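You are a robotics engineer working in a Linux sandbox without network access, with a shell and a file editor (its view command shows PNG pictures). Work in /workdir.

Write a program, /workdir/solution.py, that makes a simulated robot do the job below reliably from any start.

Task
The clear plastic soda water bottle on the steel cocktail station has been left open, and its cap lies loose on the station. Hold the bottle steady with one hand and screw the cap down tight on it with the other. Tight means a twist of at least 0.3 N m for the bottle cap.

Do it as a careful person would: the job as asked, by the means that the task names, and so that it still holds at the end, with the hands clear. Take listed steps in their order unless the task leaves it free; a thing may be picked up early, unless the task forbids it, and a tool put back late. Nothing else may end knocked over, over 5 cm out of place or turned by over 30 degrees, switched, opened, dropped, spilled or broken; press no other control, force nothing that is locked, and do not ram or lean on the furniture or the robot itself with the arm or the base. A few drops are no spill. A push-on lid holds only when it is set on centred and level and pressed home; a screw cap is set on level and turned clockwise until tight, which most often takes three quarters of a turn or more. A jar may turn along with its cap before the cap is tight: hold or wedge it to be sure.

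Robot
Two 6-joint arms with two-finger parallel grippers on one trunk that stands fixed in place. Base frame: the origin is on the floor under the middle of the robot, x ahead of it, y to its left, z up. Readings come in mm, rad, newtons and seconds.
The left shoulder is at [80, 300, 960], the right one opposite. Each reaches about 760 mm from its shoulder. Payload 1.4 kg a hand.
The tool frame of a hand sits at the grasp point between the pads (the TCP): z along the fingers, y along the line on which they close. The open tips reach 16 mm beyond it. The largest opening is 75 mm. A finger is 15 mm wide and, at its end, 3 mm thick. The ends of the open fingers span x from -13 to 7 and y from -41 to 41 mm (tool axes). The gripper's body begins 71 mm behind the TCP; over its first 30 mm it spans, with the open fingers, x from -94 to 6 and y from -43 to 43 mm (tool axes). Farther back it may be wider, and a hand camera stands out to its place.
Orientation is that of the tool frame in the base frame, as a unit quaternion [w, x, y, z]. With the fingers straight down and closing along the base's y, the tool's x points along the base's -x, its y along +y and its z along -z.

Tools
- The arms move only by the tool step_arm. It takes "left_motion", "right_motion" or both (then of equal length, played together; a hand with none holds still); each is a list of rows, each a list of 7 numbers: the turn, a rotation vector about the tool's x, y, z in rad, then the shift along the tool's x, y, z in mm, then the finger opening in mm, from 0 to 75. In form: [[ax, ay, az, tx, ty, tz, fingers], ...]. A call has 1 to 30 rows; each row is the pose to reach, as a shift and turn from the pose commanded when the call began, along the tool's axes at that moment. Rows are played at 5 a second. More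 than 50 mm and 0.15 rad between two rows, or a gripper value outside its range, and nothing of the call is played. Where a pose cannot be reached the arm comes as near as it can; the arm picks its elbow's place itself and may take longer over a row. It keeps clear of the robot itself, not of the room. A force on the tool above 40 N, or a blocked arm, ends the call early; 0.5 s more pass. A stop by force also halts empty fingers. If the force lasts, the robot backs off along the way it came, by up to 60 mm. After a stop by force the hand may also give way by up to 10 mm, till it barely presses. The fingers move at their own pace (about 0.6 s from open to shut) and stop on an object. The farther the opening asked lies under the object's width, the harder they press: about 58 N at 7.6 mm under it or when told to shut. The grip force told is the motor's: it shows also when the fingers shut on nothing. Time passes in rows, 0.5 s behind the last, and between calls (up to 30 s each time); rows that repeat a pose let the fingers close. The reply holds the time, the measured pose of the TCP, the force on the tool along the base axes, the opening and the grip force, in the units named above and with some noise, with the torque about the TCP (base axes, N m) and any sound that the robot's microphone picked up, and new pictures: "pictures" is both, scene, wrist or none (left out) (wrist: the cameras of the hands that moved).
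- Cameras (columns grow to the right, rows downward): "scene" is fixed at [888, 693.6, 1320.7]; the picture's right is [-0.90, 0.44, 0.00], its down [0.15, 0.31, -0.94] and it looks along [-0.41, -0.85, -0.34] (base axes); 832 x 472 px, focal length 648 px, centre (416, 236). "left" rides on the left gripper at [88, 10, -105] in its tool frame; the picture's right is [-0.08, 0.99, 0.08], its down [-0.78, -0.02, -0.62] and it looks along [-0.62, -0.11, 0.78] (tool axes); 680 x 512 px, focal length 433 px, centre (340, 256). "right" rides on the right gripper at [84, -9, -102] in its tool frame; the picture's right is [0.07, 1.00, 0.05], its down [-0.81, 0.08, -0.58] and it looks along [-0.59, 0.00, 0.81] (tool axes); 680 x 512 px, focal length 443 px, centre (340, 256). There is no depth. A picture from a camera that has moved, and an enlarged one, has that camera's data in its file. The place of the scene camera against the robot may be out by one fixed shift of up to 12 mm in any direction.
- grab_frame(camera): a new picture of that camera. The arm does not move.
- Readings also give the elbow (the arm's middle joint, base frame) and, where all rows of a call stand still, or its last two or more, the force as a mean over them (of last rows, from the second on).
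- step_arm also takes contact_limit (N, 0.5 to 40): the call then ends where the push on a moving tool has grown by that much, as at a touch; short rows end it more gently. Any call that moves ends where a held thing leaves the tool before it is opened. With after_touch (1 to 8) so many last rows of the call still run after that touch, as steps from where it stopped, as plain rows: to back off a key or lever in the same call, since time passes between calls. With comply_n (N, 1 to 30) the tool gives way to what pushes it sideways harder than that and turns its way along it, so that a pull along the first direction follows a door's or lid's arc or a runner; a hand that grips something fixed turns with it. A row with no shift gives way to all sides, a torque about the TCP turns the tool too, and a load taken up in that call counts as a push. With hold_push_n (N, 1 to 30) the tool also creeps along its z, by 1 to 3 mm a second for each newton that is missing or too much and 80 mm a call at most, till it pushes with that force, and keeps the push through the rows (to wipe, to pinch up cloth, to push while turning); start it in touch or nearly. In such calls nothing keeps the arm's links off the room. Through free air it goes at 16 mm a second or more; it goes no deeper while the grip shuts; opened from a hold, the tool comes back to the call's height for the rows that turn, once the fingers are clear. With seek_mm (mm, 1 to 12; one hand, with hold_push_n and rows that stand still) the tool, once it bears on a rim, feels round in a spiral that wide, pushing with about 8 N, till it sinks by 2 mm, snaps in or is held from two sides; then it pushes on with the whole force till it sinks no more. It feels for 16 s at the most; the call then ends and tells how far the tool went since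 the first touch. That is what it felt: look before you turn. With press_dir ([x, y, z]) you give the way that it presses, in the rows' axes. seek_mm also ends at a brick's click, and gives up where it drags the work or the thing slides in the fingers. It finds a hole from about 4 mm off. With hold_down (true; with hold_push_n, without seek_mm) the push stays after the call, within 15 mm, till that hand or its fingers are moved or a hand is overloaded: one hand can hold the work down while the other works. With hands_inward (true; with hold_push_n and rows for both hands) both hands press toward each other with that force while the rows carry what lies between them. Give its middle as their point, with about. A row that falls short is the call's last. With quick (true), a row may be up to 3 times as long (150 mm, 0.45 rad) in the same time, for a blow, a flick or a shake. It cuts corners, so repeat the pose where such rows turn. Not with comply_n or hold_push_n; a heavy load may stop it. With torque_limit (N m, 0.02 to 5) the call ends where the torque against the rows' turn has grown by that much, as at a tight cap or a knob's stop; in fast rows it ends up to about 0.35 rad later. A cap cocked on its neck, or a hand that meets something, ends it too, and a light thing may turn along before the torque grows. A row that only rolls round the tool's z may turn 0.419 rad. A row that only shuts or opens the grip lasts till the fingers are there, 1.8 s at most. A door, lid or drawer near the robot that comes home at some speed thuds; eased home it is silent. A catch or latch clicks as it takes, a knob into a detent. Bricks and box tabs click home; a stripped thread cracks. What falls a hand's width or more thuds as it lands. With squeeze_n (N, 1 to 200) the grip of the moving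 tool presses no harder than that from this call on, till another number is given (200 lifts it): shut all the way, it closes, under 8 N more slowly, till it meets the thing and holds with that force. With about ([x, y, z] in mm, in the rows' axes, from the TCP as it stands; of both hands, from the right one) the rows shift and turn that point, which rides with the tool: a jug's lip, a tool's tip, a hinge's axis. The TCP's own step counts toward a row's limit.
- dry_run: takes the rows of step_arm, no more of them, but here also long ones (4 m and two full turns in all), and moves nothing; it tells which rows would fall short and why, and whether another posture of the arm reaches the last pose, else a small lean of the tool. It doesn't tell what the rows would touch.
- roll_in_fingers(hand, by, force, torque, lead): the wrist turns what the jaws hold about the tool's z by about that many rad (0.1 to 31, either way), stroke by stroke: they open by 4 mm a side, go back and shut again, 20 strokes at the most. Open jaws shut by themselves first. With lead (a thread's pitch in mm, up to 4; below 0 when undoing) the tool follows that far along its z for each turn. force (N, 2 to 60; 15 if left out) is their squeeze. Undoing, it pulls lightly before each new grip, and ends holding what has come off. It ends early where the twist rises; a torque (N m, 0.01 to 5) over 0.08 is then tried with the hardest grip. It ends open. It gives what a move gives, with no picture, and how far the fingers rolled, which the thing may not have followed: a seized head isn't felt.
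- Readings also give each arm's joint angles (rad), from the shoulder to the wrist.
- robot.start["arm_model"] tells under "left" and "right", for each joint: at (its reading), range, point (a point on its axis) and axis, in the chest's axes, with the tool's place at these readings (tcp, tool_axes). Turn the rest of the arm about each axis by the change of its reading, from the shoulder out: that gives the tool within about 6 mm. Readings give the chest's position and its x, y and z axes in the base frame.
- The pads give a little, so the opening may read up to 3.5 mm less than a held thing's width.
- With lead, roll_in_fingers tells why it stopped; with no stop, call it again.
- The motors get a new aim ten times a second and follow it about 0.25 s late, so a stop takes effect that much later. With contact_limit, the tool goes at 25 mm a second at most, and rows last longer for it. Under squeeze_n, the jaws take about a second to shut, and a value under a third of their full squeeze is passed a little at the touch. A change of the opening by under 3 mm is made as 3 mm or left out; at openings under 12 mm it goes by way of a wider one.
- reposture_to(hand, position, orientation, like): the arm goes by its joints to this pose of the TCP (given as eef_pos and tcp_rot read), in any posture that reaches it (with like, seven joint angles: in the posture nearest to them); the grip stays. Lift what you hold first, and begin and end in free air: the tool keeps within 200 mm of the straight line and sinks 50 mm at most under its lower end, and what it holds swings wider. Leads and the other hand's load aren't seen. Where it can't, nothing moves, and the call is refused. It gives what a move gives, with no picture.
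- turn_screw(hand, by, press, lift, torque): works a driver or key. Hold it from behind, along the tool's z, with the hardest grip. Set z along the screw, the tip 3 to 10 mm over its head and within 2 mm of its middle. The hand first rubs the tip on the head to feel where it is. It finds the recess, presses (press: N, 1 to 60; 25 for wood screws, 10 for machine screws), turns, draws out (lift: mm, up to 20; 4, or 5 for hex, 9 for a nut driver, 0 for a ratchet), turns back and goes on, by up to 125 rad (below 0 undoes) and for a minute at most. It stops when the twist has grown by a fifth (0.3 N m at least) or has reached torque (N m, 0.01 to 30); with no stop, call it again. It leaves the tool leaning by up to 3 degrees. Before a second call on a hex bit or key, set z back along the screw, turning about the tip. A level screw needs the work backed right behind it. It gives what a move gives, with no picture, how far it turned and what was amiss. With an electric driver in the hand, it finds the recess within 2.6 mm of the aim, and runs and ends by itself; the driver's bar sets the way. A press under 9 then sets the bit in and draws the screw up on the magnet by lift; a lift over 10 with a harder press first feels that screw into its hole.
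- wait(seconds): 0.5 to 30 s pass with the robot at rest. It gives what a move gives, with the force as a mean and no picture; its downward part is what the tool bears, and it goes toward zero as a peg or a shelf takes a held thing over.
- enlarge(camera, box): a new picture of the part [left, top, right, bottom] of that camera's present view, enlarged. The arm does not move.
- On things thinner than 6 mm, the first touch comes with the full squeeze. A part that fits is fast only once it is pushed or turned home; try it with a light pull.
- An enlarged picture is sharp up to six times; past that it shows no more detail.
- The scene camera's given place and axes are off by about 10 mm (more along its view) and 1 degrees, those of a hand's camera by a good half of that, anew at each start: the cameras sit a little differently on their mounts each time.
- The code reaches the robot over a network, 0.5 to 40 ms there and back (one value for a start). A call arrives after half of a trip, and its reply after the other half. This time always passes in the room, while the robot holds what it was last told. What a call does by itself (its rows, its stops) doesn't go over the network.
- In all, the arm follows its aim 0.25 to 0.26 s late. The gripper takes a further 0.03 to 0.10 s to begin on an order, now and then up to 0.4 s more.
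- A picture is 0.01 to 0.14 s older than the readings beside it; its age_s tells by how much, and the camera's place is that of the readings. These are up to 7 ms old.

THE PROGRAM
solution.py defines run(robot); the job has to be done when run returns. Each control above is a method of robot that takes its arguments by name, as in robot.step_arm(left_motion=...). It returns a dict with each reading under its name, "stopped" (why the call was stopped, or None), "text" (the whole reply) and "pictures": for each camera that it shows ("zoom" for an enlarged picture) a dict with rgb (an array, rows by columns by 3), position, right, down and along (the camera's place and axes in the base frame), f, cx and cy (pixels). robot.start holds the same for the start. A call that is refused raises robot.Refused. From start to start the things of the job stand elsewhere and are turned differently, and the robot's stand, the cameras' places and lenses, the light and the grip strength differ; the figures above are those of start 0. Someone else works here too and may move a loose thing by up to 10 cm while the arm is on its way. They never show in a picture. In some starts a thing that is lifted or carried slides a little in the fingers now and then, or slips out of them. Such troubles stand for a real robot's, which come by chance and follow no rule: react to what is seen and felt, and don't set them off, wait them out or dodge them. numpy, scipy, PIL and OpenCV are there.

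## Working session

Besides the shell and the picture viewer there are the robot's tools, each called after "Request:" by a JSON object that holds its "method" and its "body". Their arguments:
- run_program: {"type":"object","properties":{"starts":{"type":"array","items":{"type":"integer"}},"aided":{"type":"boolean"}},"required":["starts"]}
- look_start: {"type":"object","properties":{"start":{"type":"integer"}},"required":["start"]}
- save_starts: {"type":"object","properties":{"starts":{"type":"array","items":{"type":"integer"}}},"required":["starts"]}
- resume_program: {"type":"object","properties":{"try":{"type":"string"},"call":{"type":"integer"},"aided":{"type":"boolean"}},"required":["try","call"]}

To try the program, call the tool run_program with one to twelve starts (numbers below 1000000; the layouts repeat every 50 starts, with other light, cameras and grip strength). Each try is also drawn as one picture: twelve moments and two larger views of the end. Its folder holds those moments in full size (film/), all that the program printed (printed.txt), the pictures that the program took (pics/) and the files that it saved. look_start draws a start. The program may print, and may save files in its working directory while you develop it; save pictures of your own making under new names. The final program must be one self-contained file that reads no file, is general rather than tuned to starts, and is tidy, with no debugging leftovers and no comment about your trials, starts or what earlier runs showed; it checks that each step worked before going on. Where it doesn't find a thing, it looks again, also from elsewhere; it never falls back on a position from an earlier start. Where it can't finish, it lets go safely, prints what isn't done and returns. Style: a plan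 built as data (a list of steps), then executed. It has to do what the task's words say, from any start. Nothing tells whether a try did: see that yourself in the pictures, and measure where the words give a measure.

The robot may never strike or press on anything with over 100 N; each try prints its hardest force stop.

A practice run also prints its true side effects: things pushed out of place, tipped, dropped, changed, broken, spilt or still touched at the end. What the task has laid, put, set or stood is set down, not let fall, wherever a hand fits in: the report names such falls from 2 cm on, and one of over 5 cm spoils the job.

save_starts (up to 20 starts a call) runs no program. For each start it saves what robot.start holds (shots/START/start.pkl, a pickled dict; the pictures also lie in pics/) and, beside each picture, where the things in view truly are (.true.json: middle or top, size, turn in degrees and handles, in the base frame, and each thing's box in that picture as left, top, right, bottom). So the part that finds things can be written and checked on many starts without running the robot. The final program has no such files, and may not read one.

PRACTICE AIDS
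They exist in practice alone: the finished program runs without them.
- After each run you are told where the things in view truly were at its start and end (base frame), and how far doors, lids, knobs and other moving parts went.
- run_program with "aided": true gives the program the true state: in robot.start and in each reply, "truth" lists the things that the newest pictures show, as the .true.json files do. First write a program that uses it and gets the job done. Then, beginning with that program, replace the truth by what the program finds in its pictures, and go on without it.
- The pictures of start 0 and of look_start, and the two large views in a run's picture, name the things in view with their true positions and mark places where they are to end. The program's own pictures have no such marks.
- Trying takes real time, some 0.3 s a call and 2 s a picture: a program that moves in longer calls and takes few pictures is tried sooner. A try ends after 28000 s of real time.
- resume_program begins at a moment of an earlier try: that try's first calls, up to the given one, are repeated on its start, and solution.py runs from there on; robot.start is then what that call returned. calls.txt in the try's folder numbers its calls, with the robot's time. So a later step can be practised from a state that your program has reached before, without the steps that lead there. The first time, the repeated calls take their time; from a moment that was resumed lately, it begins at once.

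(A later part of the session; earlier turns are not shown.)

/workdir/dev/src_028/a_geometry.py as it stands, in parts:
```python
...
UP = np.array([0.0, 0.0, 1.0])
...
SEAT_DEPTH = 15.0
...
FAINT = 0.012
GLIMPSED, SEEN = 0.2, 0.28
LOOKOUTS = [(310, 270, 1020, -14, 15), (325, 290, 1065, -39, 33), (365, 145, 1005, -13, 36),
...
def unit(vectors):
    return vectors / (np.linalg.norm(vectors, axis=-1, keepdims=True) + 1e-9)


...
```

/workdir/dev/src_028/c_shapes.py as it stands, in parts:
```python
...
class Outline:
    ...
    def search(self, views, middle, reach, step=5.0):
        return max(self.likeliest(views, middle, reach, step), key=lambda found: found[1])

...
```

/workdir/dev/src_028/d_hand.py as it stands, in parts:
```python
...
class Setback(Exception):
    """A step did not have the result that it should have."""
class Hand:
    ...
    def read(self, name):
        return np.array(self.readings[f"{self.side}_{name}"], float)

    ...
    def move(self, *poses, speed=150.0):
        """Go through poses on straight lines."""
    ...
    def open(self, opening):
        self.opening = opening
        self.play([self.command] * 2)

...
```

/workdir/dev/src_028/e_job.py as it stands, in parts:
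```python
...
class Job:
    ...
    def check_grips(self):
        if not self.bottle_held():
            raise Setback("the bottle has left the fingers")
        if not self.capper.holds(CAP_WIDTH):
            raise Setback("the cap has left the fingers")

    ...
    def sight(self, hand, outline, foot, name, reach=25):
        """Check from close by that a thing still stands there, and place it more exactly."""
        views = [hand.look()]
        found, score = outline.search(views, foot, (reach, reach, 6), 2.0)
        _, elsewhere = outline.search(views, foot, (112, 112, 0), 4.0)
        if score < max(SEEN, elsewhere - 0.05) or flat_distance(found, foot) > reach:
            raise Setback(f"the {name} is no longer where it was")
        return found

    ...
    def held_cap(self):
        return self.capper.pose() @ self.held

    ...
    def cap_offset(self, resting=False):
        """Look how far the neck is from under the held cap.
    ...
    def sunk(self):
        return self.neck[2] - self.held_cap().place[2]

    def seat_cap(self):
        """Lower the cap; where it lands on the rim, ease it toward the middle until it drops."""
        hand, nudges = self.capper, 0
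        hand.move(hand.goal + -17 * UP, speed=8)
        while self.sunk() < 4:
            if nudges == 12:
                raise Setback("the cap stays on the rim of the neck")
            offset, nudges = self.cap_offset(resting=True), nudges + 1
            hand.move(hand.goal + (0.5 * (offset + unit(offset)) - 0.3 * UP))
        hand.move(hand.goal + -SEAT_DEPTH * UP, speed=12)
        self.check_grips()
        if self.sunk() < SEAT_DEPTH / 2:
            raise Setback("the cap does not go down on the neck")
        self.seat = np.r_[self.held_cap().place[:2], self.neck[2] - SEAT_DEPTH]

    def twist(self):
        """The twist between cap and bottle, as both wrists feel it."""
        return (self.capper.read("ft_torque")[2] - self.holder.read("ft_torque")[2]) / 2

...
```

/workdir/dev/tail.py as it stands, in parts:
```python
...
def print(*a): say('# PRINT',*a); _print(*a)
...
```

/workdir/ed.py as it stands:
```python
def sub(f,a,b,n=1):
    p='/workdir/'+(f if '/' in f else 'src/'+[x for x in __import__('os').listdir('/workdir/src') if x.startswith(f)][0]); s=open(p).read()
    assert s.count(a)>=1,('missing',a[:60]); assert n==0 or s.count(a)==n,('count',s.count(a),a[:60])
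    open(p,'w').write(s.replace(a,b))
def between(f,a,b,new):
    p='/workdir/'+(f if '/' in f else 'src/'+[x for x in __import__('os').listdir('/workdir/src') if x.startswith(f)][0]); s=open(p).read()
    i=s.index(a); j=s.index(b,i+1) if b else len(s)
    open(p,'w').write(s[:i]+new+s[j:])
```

```bash
cd /workdir && cat src/c_shapes.py; cat mk.sh ed.py; cat dev/tail.py
```

```text
# ---------------------------------------------------------------- finding things

class Outline:
    """The edges by which a round, standing thing shows in a picture.

    Walls are (radius, height, radius, height, points); rims are (radius, height, side, points)
    with side 1 for the half that faces the camera and -1 for the far half.
    """

    def __init__(self, walls, rims):
        rows = []
        for r0, h0, r1, h1, count in walls:
            for t in (np.arange(count) + 0.5) / count:
                rows += [(r0 + t * (r1 - r0), h0 + t * (h1 - h0), (r1 - r0) / (h1 - h0), side, 0)
                         for side in (1, -1)]
        for radius, height, side, count in rims:
            rows += [(radius, height, 0, 0, angle + (side > 0) * np.pi)
                     for angle in np.linspace(-1.5, 1.5, count + 2)[1:-1]]
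        self.radius, self.height, self.slope, self.side, self.angle = np.array(rows).T

    def pixels(self, view, feet, axes=np.eye(3)):
        """Where the edges of things standing at feet fall in a view, and which way they run."""
        offset = ((feet - view.position) @ axes)[..., None, :]
        touch = (self.slope * (offset[..., 2] + self.height) - self.radius) / np.maximum(
            np.hypot(offset[..., 0], offset[..., 1]), 1.0)
        angle = (np.arctan2(offset[..., 1], offset[..., 0]) + self.angle
                 + self.side * np.arccos(np.clip(touch, -1, 1)))
        out = np.stack([np.cos(angle), np.sin(angle), 0 * angle], -1)
        points = out * self.radius[:, None] + UP * self.height[:, None]
        along = np.where(self.side[:, None] != 0, out * self.slope[:, None] + UP,
                         out[..., [1, 0, 2]] * [-1, 1, 0])
        pixels, further = (view.project(feet[..., None, :] + (points + step * along) @ axes.T)
                           for step in (0, 0.1))
        return pixels, unit(further - pixels)

    def score(self, views, feet, spread, axes=np.eye(3)):
        """How well things standing at feet agree with the views: 1 at best, 0 by chance."""
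        match = seen = 0
        for view in views:
            pixels, way = self.pixels(view, feet, axes)
            match += view.edge_along(pixels, way, spread).mean(-1)
            seen += sample(view.free, pixels).mean(-1)
        return match / np.maximum(seen, 0.6 * len(views))

    def fine_score(self, view, feet, axes):
        return self.score([view], feet, 1.5, axes)

    def likeliest(self, views, middle, reach, step=5.0):
        """The best places for the foot within reach (x, y, z) of middle, with their scores."""
        def within(foot, spread):
            beyond = np.maximum(np.abs(foot - middle) - reach, 0).sum()
            return self.score(views, foot, spread) - beyond / 100

        feet = middle + grid(*(span(half, step) for half in reach))
        for foot in peaks(lambda layer: self.score(views, layer, 3.0), feet, 6):
            for spread in (3.0, 1.5):
                foot, score = climb(lambda place: within(place, spread), foot, spread)
            yield foot, score

    def search(self, views, middle, reach, step=5.0):
        return max(self.likeliest(views, middle, reach, step), key=lambda found: found[1])

    def measure(self, view, guess, reach, pitch=0):
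        """The pose of a thing in an enlarged view, and its score.

        It is sought within reach (across, down and along the view) of the guess, and pitched by
        up to so many degrees. Besides, it may lean a little any way.
        """
        def sight(place):
            return np.vstack([view.axes.T[:2], unit(place - view.position)])

        def rough_score(feet, axes):
            return self.score([view], feet, 6.0, axes)

        def polish(rough, roll):
            def leaning(more):
                return turn(np.radians([*(roll * unit(axes[2, :2]) + more), 0])) @ rough.axes

            def pose(x):
                return foot + x[:3] * [1, 1, min(reach[2], 5)] @ axes, leaning(3 * x[3:])

            axes = sight(rough.place)
            depths = (guess.place - rough.place) @ axes[2] + span(reach[2], 1)
            feet = rough.place + grid(span(2.4, 0.2), span(1.4, 0.2), depths) @ axes
            foot, = peaks(lambda layer: self.fine_score(view, layer, leaning(0)), feet, 1)
            x, score = climb(lambda x: self.fine_score(view, *pose(x)), np.zeros(5), 0.2)
            return Pose(*pose(x)), score

        around = guess.place + grid(*map(span, reach, (0.7, 0.7, 4))) @ sight(guess.place)
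        poses = []
        for angle in span(pitch, 3):
            pitched = turn(np.radians(angle) * view.axes[:, 0]) @ guess.axes
            places = peaks(lambda layer: rough_score(layer, pitched), around, 5)
            poses += [Pose(place, pitched) for place in places]
        poses.sort(key=lambda pose: -rough_score(pose.place, pose.axes))
        return max((polish(pose, roll) for pose in poses[:1 + reach[1] // 6]
                    for roll in (0, -1.5, 1.5)), key=lambda found: found[1])


class ClearOutline(Outline):
    """Clear plastic is full of bright streaks, so of its upright edges only the outermost count."""

    def fine_score(self, view, feet, axes):
        pixels, way = self.pixels(view, feet, axes)
        score = view.edge_along(pixels, way, 1.5).mean(-1)
        for side in (1, -1):
            wall, along = (array[..., self.side == side, :][..., ::2, :] for array in (pixels, way))
            outward = side * along[..., ::-1] * [1, -1]
            beyond = [view.edge_along(wall + away * outward, along, 1.5).mean(-1)
                      for away in range(5, 24, 3)]
            score -= np.mean(self.side == side) * np.maximum(np.max(beyond, 0) - 0.15, 0)
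        return score


CAP = Outline([(16.3, 2, 16.3, 20, 6)], [(16, 0, 1, 7), (15.8, 21.8, 1, 7), (15.8, 21.8, -1, 7)])
CAP_FROM_BELOW = Outline([(16.3, 2, 16.3, 18, 6)],
                         [(16.2, 0, -1, 22), (13.6, 0, 1, 18), (16, 21.6, 1, 14)])
NECK = ClearOutline([(13.7, -28, 13.3, -2, 16)], [(13.2, 0, 1, 20), (12.7, 0, -1, 14)])
BOTTLE = Outline([(27.7, 5, 27.7, 155, 10), (26.5, 160, 17, 175, 4), (14.3, 186, 13.2, 232, 6)],
                 [(27, 1, 1, 6), (27, 99, 1, 3), (27, 99, -1, 3), (13, 235, 1, 3)])
STILL_WATER = Outline([(30, 5, 30, 120, 10), (28, 128, 18, 137, 3), (13.5, 148, 13.5, 162, 2),
                       (16.4, 164, 16.4, 183, 4)],
                      [(29, 1, 1, 5), (29.5, 106, 1, 3), (16, 163, 1, 3), (16, 184, -1, 3)])


def front_edge(views, bottle, room_heading):
    """The heading that points into the station, and a point where its bright top ends."""
    depths, found = np.arange(15.0, 240.0), []
    for heading in room_heading + np.array([-90, 0, 90]):
        if abs(heading) < 80:
            strips = bottle + grid(-depths, span(240, 10), [0])[:, :, 0] @ yaw(heading).T
            rise = seen = 0
            for view in views:
                inner, outer = (view.project(strips + side * ahead(heading)) for side in (5, -5))
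                tone = view.tone.mean(2)
                free = sample(view.free, inner) * sample(view.free, outer)
                rise += (free * np.clip(sample(tone, inner) - sample(tone, outer), -1, 1)).sum(1)
                seen += free.sum(1)
            rise = gaussian_filter1d(rise / np.maximum(seen, 40), 2)
            found.append((rise.max(), heading, bottle - depths[rise.argmax()] * ahead(heading)))
    return max(found)[1:]
cd /workdir; cat src/*.py dev/tail.py > solution.py; python3 -c "import solution"
def sub(f,a,b,n=1):
    p='/workdir/'+(f if '/' in f else 'src/'+[x for x in __import__('os').listdir('/workdir/src') if x.startswith(f)][0]); s=open(p).read()
    assert s.count(a)>=1,('missing',a[:60]); assert n==0 or s.count(a)==n,('count',s.count(a),a[:60])
    open(p,'w').write(s.replace(a,b))
def between(f,a,b,new):
    p='/workdir/'+(f if '/' in f else 'src/'+[x for x in __import__('os').listdir('/workdir/src') if x.startswith(f)][0]); s=open(p).read()
    i=s.index(a); j=s.index(b,i+1) if b else len(s)
    open(p,'w').write(s[:i]+new+s[j:])

# ---- dev logging (not part of the final program)
import pickle, traceback, time, sys
np.set_printoptions(precision=1,suppress=True,linewidth=250)
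_T=[]; _S=[]; _J={}; _TR={}
def say(*a): _T.append(' '.join(str(x) for x in a))
def _where():
    f=sys._getframe(); n=[]
    while f:
        if isinstance(f.f_locals.get('self'),Job): n.append(f.f_code.co_name)
        f=f.f_back
    return n[0] if n else ''
def _truth(r):
    if 'truth' not in r: return
    t=r['truth']; t=t['things'] if isinstance(t,dict) else t
    oth=[x['centre'][:2] for x in t if x['name'].endswith('bottle') and not x['name'].startswith('soda')]
    _TR.setdefault('oth',[]); _TR['oth']+= [o for o in oth if o not in _TR['oth']]
    for x in t:
        if x['name']=='soda water bottle': _TR['B']=x
        if x['name']=='still water bottle': _TR['S']=x
        if x['name']=='bottle cap' and x['centre'][1]>-330 and all(np.hypot(*np.subtract(o,x['centre'][:2]))>8 for o in _TR['oth']): _TR['C']=x
def _tr(): return ' '.join(f"{k}{np.array(_TR[k]['centre'])} y{_TR[k]['yaw']:.0f} t{_TR[k]['tilt']:.0f}" for k in 'BC' if k in _TR)
class _Proxy:
    def __init__(s,robot): s._r=robot; s.start=robot.start; s.Refused=robot.Refused; s.n=0; _truth(robot.start)
    def __getattr__(s,name):
        def call(**kw):
            r=getattr(s._r,name)(**kw); s.n+=1; _truth(r); j=_J.get('job')
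            if name=='step_arm' and j:
                h=j.capper if 'left_motion' in kw else j.holder; h.readings.update(r); p=h.pose()
                ex=[(k,v) for k,v in r.items() if not k.startswith(('left_','right_','chest','left joints','right joints')) and k not in('stopped','clock','text','pictures','truth')]
                w=_where().replace('turn_cap','tighten'); g=''
                if w in('seat_cap','tighten','aim_cap') and j.neck is not None and j.held is not None: g=f' rel{(j.capper.pose()@j.held).place-j.neck} T{r["left_ft_torque"][2]}/{r["right_ft_torque"][2]}'
                say(f"{s.n} {w} {h.side[0]} t{r['clock']:.0f} p{np.round(p.place)} e{p.place-h.goal.place} r{np.degrees(turn_vector(p.axes@h.goal.axes.T))} o{h.read('opening')}{g}",_tr(),r['stopped'] or '',ex or '')
            return r
        return call
def _name(o): return [k for k,v in globals().items() if v is o][0]
def _pack(v): return (cv2.imencode('.png',v.rgb)[1],v.focal,v.centre,v.position.copy(),v.axes.copy(),np.packbits(v.free>0))
def _wrap(cls,name,fn):
    old=getattr(cls,name)
    def new(*a,**k):
        t=time.time(); r=old(*a,**k); fn(a,r,time.time()-t); return r
    setattr(cls,name,new)
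def _s(a,r,t):
    if _where()=='survey': return say('# twin',a[2],r[0]-a[2],'%.2f'%r[1])
    n=_name(a[0]); k={'CAP':'C','BOTTLE':'B','STILL_WATER':'S'}.get(n); tr=_TR.get(k)
    tr=tr and np.r_[tr['centre'][:2],tr['foot_top_z'][0]]
    say(f'# {len(_S)} search {n} v{len(a[1])} {r[0]} s{r[1]:.2f} moved{r[0]-a[2] if len(a[1])==1 else ""} err{r[0]-tr if tr is not None else ""} {t:.1f}s'); _S.append((n,[_pack(v) for v in a[1]],[np.copy(x) for x in a[2:]],(r[0].copy(),r[1]),tr))
def _m(a,r,t):
    n=_name(a[0]); j=_J['job']; x=''
    if n=='NECK':
        x=f' rel{r[0].place-j.held_cap().place}'
        if 'C' in _TR and 'B' in _TR: x+=f" true{np.subtract(_TR['B']['centre'],_TR['C']['centre'])+[0,0,128.5]} t{_TR['B']['tilt']:.0f}/{_TR['C']['tilt']:.0f}"
    say(f'# {len(_S)} {n[:5]} lean{np.degrees(r[0].axes[:2,2])} s{r[1]:.2f} moved{r[0].place-a[2].place}{x}'); _S.append((n,[_pack(a[1])],(a[2].place,a[2].axes,*a[3:]),(r[0].place,r[0].axes,r[1]),dict(_TR,cap=j.held_cap().place)))
_wrap(Outline,'search',lambda a,r,t: _s(a,r,t) if a[3][0]!=112 else (flat_distance(r[0],_S[-1][3][0])>4 and say('# RIVAL',r))); _wrap(Outline,'measure',_m)
_wrap(Job,'survey',lambda a,r,t:(say('# survey',a[0].bottle,a[0].capper.shift),_S.append(('SURVEY',[_pack(v) for v in a[1]],None,(a[0].bottle.copy(),0),None))))
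_wrap(Job,'__init__',lambda a,r,t:_J.update(job=a[0]))
_wrap(Hand,'calibrate',lambda a,r,t:say('# cal',a[0].side,np.degrees(a[0].offsets[3:]),a[0].shift,'lens',a[0].lens,'room %.1f'%r[1]))
_best=best
def best(o,l):
    t=time.time(); o=list(o); say('#b',l[-12:],len(o),max(o,key=lambda x:x[0]) if o else '','%.1fs'%(time.time()-t)); return _best(o,l)
_fe=front_edge
def front_edge(v,b,h):
    r=_fe(v,b,h); say('# edge %.1f'%r[0],r[1],'depth %.0f'%flat_distance(r[1],b)); return r
_print=print
def print(*a): say('# PRINT',*a); _print(*a)
_run=run
def run(robot):
    try: _run(_Proxy(robot))
    except Exception: say('# CRASH',traceback.format_exc()); _print(traceback.format_exc()[-400:])
    finally:
        open('log.txt','w').write('\n'.join(_T).replace('np.float64','')+'\n'); pickle.dump(_S,open('see.pkl','wb'))
```

```bash
cd /workdir && ls; ls runs 2>/dev/null | tail -5; cat rep.py
```

```text
A.pkl
B.pkl
an1.py
an2.py
an3.py
an4.py
an5.py
an6.py
an7.py
cmp.py
dev
ed.py
kin.py
lib.py
m1.py
mk.sh
mont.py
pics
prep.py
reach.py
relerr.py
rep.py
runs
shots
solution.py
src
st.py
start0
summ.py
t1.py
t10.py
t11.py
t12.py
t13.py
t14.py
t15.py
t16.py
t17.py
t18.py
t2.py
t3.py
t4.py
t5.py
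t6.py
t7.py
t8.py
t9.py
tw.py
vm.py
028_start425
028_start426
028_start428
028_start429
028_start430
import sys,glob,re,collections
# rep.py RUN [pattern] : compact report
pat=sys.argv[2] if len(sys.argv)>2 else 'PRINT|CRASH'
for f in sorted(glob.glob(f'/workdir/runs/{sys.argv[1]}/log.txt' if 'start' in sys.argv[1] else f'/workdir/runs/{sys.argv[1]}*/log.txt')):
    L=open(f).read().split('\n'); c=collections.Counter(l.split()[1] for l in L if l[:1].isdigit())
    tw=[re.search(r' T(\S+)',l).group(1) for l in L if ' tighten ' in l and ' T' in l]
    print('==',f.split('/')[-2],'seat',c['seat_cap'],'tighten',c['tighten'],'slide',c['slide_bottle'],'tw',*tw[-4:])
    for l in L:
        if re.search(pat,l): print(re.sub(r'\s+',' ',re.sub(r'\.(?=[ \]])|,|array|(?<=\.\d\d)\d+','',l)).replace('[ ','[').replace(' ]',']')[:int(sys.argv[3]) if len(sys.argv)>3 else 160])
```

```bash
cd /workdir && python3 rep.py 028_start412 'seat_cap|PRINT|NECK|CAP_F' 170 | head -70; python3 rep.py 028_start415 'seat_cap|PRINT|grip_anew' 230 | head -16
```

```text
== 028_start412 seat 15 tighten 40 slide 14 tw 0.15/-0.07 0.65/-0.4 0.79/-0.74 0.15/0.0
# 9 CAP_F lean[0.6 -0.7] s0.56 moved[-2.6 0.4 2.1]
# 10 NECK lean[-0.4 1.3] s0.69 moved[-2 7.5 5.7] rel[-1.9 8.7 -18.1]
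# 11 CAP_F lean[1.1 1.2] s0.56 moved[0.7 -0.5 -0]
# 12 NECK lean[-0.6 1.1] s0.68 moved[0.3 0.9 -0.5] rel[0.5 0.9 -13.1]
# 13 NECK lean[-1.2 1.2] s0.79 moved[0.5 0.3 -0.6] rel[-0.3 -0.6 -7.7]
72 seat_cap l t132 p[614 -92 1025] e[1 0.6 2.7] r[-0.2 -0.7 0] o36.1 rel[0.6 0.2 -8.3] T-0.04/-0.09 
73 seat_cap l t133 p[614 -92 1021] e[1 -0.1 13.6] r[-0.5 -1 -0.1] o36.1 rel[0.7 -0.5 -12.5] T0.0/-0.01 stopped in row 5 (left hand): the force on the tool passed its limi
# PRINT Could not set the cap on the neck: the left arm stopped: stopped in row 5 (left hand): the force on the tool passed its limit at 40 N (the readings are from after
# 14 CAP_F lean[-0.5 0.7] s0.54 moved[-0.4 -0.4 -0.2]
# 15 NECK lean[-0.3 1.1] s0.71 moved[-4.4 7.1 4.1] rel[-4.7 7.4 -21]
# 16 CAP_F lean[-0.7 -1.4] s0.58 moved[0.2 0.5 0.3]
# 17 NECK lean[-0.6 1.3] s0.70 moved[1.9 3.2 1.1] rel[0.4 3.2 -11.7]
# 18 NECK lean[-1.3 1.4] s0.72 moved[-0.3 -0.5 0] rel[-0.7 -0.8 -6.6]
# 19 NECK lean[-1.2 1.7] s0.72 moved[-1.2 -1.8 0.2] rel[-0 -0.9 -8]
# 20 NECK lean[-0.9 1.3] s0.69 moved[-0.3 -0.6 -0] rel[0.1 -1.3 -8.9]
# 21 NECK lean[-0.9 1.5] s0.71 moved[-0.1 -0.2 -0.1] rel[1.7 -2.2 -8.3]
# 22 NECK lean[-0.4 1] s0.75 moved[0.2 -0.5 -0.9] rel[2.2 -2.2 -8.5]
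99 seat_cap l t172 p[610 -94 1033] e[1.4 -1 11.1] r[-0.9 -1.2 -0.2] o36.1 rel[-0.8 0 0] T-0.01/0.04 [('stops so far' '1 the hardest at 40 N')]
# 23 NECK lean[-0.6 1.4] s0.72 moved[0.9 0.9 -0.6] rel[1.6 0.9 -0.6]
101 seat_cap l t173 p[612 -93 1033] e[2.2 -0.6 11.2] r[-1 -1.4 0] o36.1 rel[1 -0.2 -0.2] T0.01/0.0 [('stops so far' '1 the hardest at 40 N')]
# 24 NECK lean[-0.6 0.9] s0.70 moved[1.4 1.5 -0.9] rel[0.4 1.7 -0.7]
103 seat_cap l t175 p[612 -93 1033] e[1.3 -1.2 11.4] r[-1.1 -1.5 -0.1] o36.1 rel[-0.2 -1.4 -0.3] T0.04/0.01 [('stops so far' '1 the hardest at 40 N')]
# 25 NECK lean[-0.4 0.7] s0.66 moved[0.5 0 -0.8] rel[0.8 1.4 -0.6]
105 seat_cap l t176 p[613 -91 1032] e[1.1 -0 10.8] r[-0.9 -1.2 -0.1] o36.1 rel[0.2 0.5 -1.2] T0.03/-0.04 [('stops so far' '1 the hardest at 40 N')]
# 26 NECK lean[1.3 -0.3] s0.52 moved[0 0.2 0.2] rel[-0.2 -0.3 1.4]
107 seat_cap l t177 p[612 -91 1031] e[1.6 -0.7 10.2] r[-0.8 -1.1 -0] o36.1 rel[-0.8 0.2 -2.1] T0.01/0.03 [('stops so far' '1 the hardest at 40 N')]
# 27 NECK lean[0.2 0.9] s0.44 moved[-0.9 -0.6 0.9] rel[-0.1 -0.8 3]
109 seat_cap l t178 p[610 -92 1031] e[2.1 -2.6 10.1] r[-1.1 -1.5 -0.1] o36.1 rel[-1.9 -0.2 -2.5] T0.02/0.02 [('stops so far' '1 the hardest at 40 N')]
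# 28 NECK lean[0.3 0.6] s0.39 moved[-1.5 -1 1.4] rel[0.4 -0.8 3.9]
111 seat_cap l t180 p[609 -91 1031] e[2.8 -2.9 10.3] r[-1.1 -1.5 -0.3] o36.1 rel[-2 1.5 -2.6] T-0.03/-0.03 [('stops so far' '1 the hardest at 40 N')]
# 29 NECK lean[4.8 -4.1] s0.43 moved[-0.2 -0.7 -0.6] rel[1.8 -2.2 2]
113 seat_cap l t181 p[608 -91 1031] e[3.2 -1.8 10.6] r[-1.1 -1.5 -0.2] o36.1 rel[-2.3 2.7 -2.6] T-0.08/-0.09 [('stops so far' '1 the hardest at 40 N')]
# 30 NECK lean[7.2 -0.9] s0.39 moved[0.9 1.6 -0.4] rel[3.2 -1.2 2.2]
115 seat_cap l t182 p[608 -90 1031] e[3 -2 11] r[-1.1 -1.5 -0.1] o36.1 rel[-3.3 1.8 -2.5] T-0.03/-0.04 [('stops so far' '1 the hardest at 40 N')]
# 31 NECK lean[7.3 -0.8] s0.41 moved[0.1 0.4 -0.3] rel[3.5 -1.4 2.2]
117 seat_cap l t184 p[609 -88 1030] e[3.7 -0.5 10.1] r[-1.2 -1.7 0] o36.1 rel[-2.1 3.3 -3.7] T0.02/-0.06 [('stops so far' '1 the hardest at 40 N')]
# 32 NECK lean[2 1.5] s0.31 moved[1.7 2 -1] rel[3.8 -1.2 2.6]
119 seat_cap l t185 p[609 -88 1030] e[3.8 -0.9 10.8] r[-1.4 -1.8 -0.1] o36.1 rel[-3.6 1.7 -3.2] T-0.03/-0.02 [('stops so far' '1 the hardest at 40 N')]
# 33 NECK lean[0.8 1.6] s0.27 moved[-1.3 0.9 2.4] rel[2.3 -0.9 5.7]
# PRINT Could not set the cap on the neck: cap and neck are not both to be seen.
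# 34 CAP_F lean[-1.1 -0.3] s0.58 moved[0.5 0 -0.1]
# 35 NECK lean[-0.5 1.4] s0.70 moved[-7.2 11.8 5.2] rel[-6.9 11.9 -20.2]
# 36 CAP_F lean[0.2 -0.2] s0.60 moved[-0.4 0.2 -0.3]
# 37 NECK lean[-0.9 1.4] s0.71 moved[1.9 2.8 -0.3] rel[1.3 3.5 -15.8]
# 38 NECK lean[-1.4 1.7] s0.79 moved[0.3 -0.1 -0.6] rel[0.3 0.6 -8]
# 39 NECK lean[-1.1 1.6] s0.79 moved[0.2 -0.2 -0.5] rel[-0.7 -0.3 -6]
# 40 NECK lean[-0.9 1.7] s0.77 moved[0.1 -0.1 -0.3] rel[-1.6 0.6 -6.3]
141 seat_cap l t223 p[612 -86 1023] e[0.4 0.6 1.1] r[-0.1 0 -0.1] o36.1 rel[2.1 0.1 -9.9] T0.03/0.07 [('stops so far' '1 the hardest at 40 N')]
142 seat_cap l t225 p[611 -87 1018] e[-0.4 -0 10.3] r[-0.7 -0.8 -0.3] o36.1 rel[1.5 -0.7 -15.7] T0.07/0.08 [('stops so far' '1 the hardest at 40 N')]
# PRINT The cap is screwed on tight.
== 028_start415 seat 3 tighten 41 slide 14 tw 0.6/-0.43 0.57/-0.49 0.79/-0.61 0.09/-0.11
63 seat_cap l t116 p[629 -100 1033] e[0.3 0.3 8.1] r[-0.5 -0.7 0.1] o33.9 rel[0.3 0 -3] T0.07/-0.06 
65 seat_cap l t117 p[627 -100 1029] e[2.3 -1 4.5] r[-0.5 -0.6 0.1] o33.9 rel[-1.1 0.7 -6.9] T0.05/-0.04 
66 seat_cap l t119 p[629 -102 1026] e[4.2 -3.5 16.1] r[-2 -2.6 0] o33.9 rel[1.4 -2.1 -10.2] T0.06/0.0 
67 grip_anew l t121 p[629 -103 1027] e[4.2 -4.1 17.3] r[-2.2 -2.8 0.1] o57.9 [('left hand out of reach approached as far as the arm can' "row 1 (row 1: the arm can't take that pose from this posture; short by 0.0 mm and 0.07 rad)"
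# PRINT Could not screw the cap tight: the left arm stopped: out of reach.
69 grip_anew l t122 p[629 -103 1027] e[-0.1 -0.1 0.1] r[0 0 0] o57.9 
70 grip_anew l t124 p[629 -102 1014] e[-0.5 -0.5 -0.9] r[0.1 0.2 -0.2] o57.9 
71 grip_anew l t126 p[629 -103 1014] e[-0.8 -1.9 -0.4] r[-0.1 0 -0.1] o35.2 
78 grip_anew l t135 p[629 -104 1014] e[-0.6 -2.6 3.6] r[-0.6 -0.3 0.2] o58.2 
79 grip_anew l t137 p[629 -101 1014] e[-0.6 0.8 -1.1] r[0 0 -0.1] o58.2 
80 grip_anew l t140 p[628 -102 1014] e[-1.7 -0.9 -0.6] r[-0.2 0 -0.3] o35.2 
87 grip_anew l t149 p[629 -103 1014] e[-0.5 -1.5 3.2] r[-0.6 -0.1 -0] o57.9 
88 grip_anew l t151 p[628 -102 1014] e[-1.1 -0.3 -0.4] r[-0 0.2 -0.4] o57.9 
89 grip_anew l t154 p[628 -102 1013] e[-1.7 -0.7 -1.2] r[0 0.2 -0] o35.2 
96 grip_anew l t162 p[630 -103 1013] e[0.1 -1.4 2.7] r[-0.8 -0.1 -0.1] o57.9 
```

```bash
cd /workdir && ls runs/028_start412; sed -n 70,76p runs/028_start412/calls.txt | cut -c1-400; grep '^73 ' runs/028_start412/log.txt | cut -c1-700; for r in runs/02[78]_*; do echo -n "$r: "; grep ' seat_cap ' $r/log.txt | python3 -c "
import sys,re
o=[]
for l in sys.stdin:
    e=re.search(r' e\[([^\]]*)\]',l).group(1).split(); r=re.search(r'rel\[([^\]]*)\]',l).group(1).split()
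    o.append('%.0f(%.0f)'%(-float(r[2]),float(e[2])))
print(*o)"; done
```

```text
calls.txt
film
film.png
log.txt
pics
printed.txt
see.pkl
solution.py
70 128.6 s step_arm
71 128.7 s enlarge
72 131.9 s step_arm
73 133.4 s step_arm
74 134.1 s reposture_to
75 136.2 s step_arm
76 138.1 s step_arm
73 seat_cap l t133 p[ 614.  -92. 1021.] e[ 1.  -0.1 13.6] r[-0.5 -1.  -0.1] o36.1 rel[  0.7  -0.5 -12.5] T0.0/-0.01  stopped in row 5 (left hand): the force on the tool passed its limit at 40 N (the readings are from after the stop); the commanded pose is now the measured one [('stops so far', '1, the hardest at 40 N'), ('stopped in row 5 (left hand)', 'the force on the tool passed its limit at 40 N (the readings are from after the stop); the commanded pose is now the measured one')]
runs/027_start314: 10(1) 14(12)
runs/027_start333: 14(-3) 18(8)
runs/027_start334: 10(2) 17(9)
runs/027_start335: 12(-1) 16(10)
runs/027_start336: 12(-1) 17(9)
runs/027_start337: 2(9) 2(9) 6(6) 18(8)
runs/027_start338: 5(6) 16(10)
runs/027_start339: -0(11) -0(12) 10(2) 15(12)
runs/027_start355: 11(-0) 17(9)
runs/027_start357: 11(0) 12(14)
runs/027_start360: 10(1) 16(10)
runs/027_start361: -0(11) -0(12) -1(12) 5(7) 15(12)
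runs/028_start412: 8(3) 12(14) -0(11) 0(11) 0(11) 1(11) 2(10) 2(10) 3(10) 3(11) 2(11) 4(10) 3(11) 10(1) 16(10)
runs/028_start415: 3(8) 7(4) 10(16)
runs/028_start418: 1(10) 0(11) 1(11) 2(10) 4(8) 18(9)
runs/028_start421: -1(12) -1(12) -1(12) -1(13) 2(10) 14(-1) 15(13)
runs/028_start422: -1(12) 9(3) 15(12)
runs/028_start423: 11(0) 16(10)
runs/028_start424: 12(-1) 16(10)
runs/028_start425: 12(-1) 16(10)
runs/028_start426: 1(10) -0(12) -0(12) 2(10) 4(8) 16(11)
runs/028_start428: 13(-2) 16(10)
runs/028_start429: 11(0) 15(11)
runs/028_start430: 13(-2) 16(10)
```

```bash
cd /workdir && python3 - <<'E'
import glob,re,collections
import numpy as np
d=collections.defaultdict(list)
for f in sorted(glob.glob('runs/02[3-8]_*/log.txt')):
    L=open(f).read().split('\n'); k=collections.Counter()
    for i,l in enumerate(L):
        m=re.match(r'# \d+ search (\w+) v1 .* s(\d\.\d\d)',l)
        if m:
            k[m[1]]+=1
            rv=None
            if L[i+1].startswith('# RIVAL'): rv=float(re.findall(r'\d\.\d+',L[i+1])[-1])
            d[m[1],min(k[m[1]],3)].append((float(m[2]),f[5:17],rv))
for k,v in sorted(d.items()):
    print(k,len(v),[(a,b[:3]+b[9:]) for a,b,c in sorted(v,key=lambda x:x[0])[:7]]); print('   rivals',[(a,b[:3]+b[9:],round(c,2)) for a,b,c in v if c and c>a-0.08])
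E
```

```text
('BOTTLE', 1) 69 [(0.21, '025301'), (0.34, '026314'), (0.48, '027335'), (0.5, '028423'), (0.51, '023224'), (0.52, '023222'), (0.52, '026318')]
   rivals [(0.21, '025301', 0.57), (0.34, '026314', 0.31), (0.64, '028426', 0.63)]
('BOTTLE', 2) 69 [(0.3, '028423'), (0.34, '028415'), (0.36, '026318'), (0.38, '027336'), (0.38, '028412'), (0.4, '026321'), (0.41, '026314')]
   rivals [(0.53, '023207', 0.46), (0.48, '023226', 0.44), (0.56, '024303', 0.54), (0.53, '024308', 0.48), (0.55, '024309', 0.53), (0.5, '025304', 0.47), (0.61, '025306', 0.57), (0.53, '025308', 0.5), (0.47, '025311', 0.42), (0.49, '026317', 0.42), (0.43, '026323', 0.39), (0.53, '026330', 0.5), (0.41, '027335', 0.4), (0.41, '027339', 0.37), (0.38, '028412', 0.36), (0.46, '028421', 0.43), (0.3, '028423', 0.4), (0.49, '028424', 0.44), (0.52, '028428', 0.45), (0.55, '028430', 0.5)]
('BOTTLE', 3) 48 [(0.35, '028423'), (0.4, '026314'), (0.44, '026318'), (0.45, '028423'), (0.46, '025301'), (0.46, '026323'), (0.46, '027335')]
   rivals [(0.56, '026317', 0.56), (0.57, '027355', 0.56), (0.53, '028412', 0.51), (0.35, '028423', 0.36)]
('CAP', 1) 68 [(0.23, '025302'), (0.61, '028423'), (0.61, '028428'), (0.65, '028424'), (0.66, '027355'), (0.68, '025308'), (0.68, '027336')]
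   rivals [(0.23, '025302', 0.7), (0.61, '028423', 0.6)]
('CAP', 2) 68 [(0.59, '028423'), (0.6, '028428'), (0.67, '028424'), (0.68, '027336'), (0.69, '023222'), (0.71, '023205'), (0.71, '023215')]
   rivals []
('CAP', 3) 79 [(0.64, '024220'), (0.68, '023226'), (0.69, '028421'), (0.7, '026317'), (0.7, '027339'), (0.71, '023220'), (0.71, '025308')]
   rivals []
```

```bash
cd /workdir && PYTHONPATH=/workdir python3 - <<'E'
from ed import *
sub('e_','elsewhere - 0.05','elsewhere - 0.18')
sub('a_','GLIMPSED, SEEN = 0.2, 0.28','GLIMPSED, SEEN = 0.2, 0.26')
between('e_','    def seat_cap(self):','    def twist(self):','''    def seat_cap(self):
        """Lower the cap; where it lands on the rim, ease it toward the middle until it drops."""
        hand, nudges = self.capper, 0
        hand.move(hand.goal + -17 * UP, speed=8)
        while self.sunk() < 2.3:
            if nudges == 12:
                raise Setback("the cap stays on the rim of the neck")
            offset, nudges = self.cap_offset(resting=True), nudges + 1
            hand.move(hand.goal + (0.5 * (offset + unit(offset)) - 0.3 * UP))
        for _ in range(3):
            if self.sunk() < SEAT_DEPTH - 3:
                hand.move(hand.goal + -5 * UP, speed=12)
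        self.check_grips()
        if self.sunk() < SEAT_DEPTH / 2:
            raise Setback("the cap does not go down on the neck")
        self.seat = np.r_[self.held_cap().place[:2], self.neck[2] - SEAT_DEPTH]

''')
E
sh mk.sh
```

```text
(no output)
```

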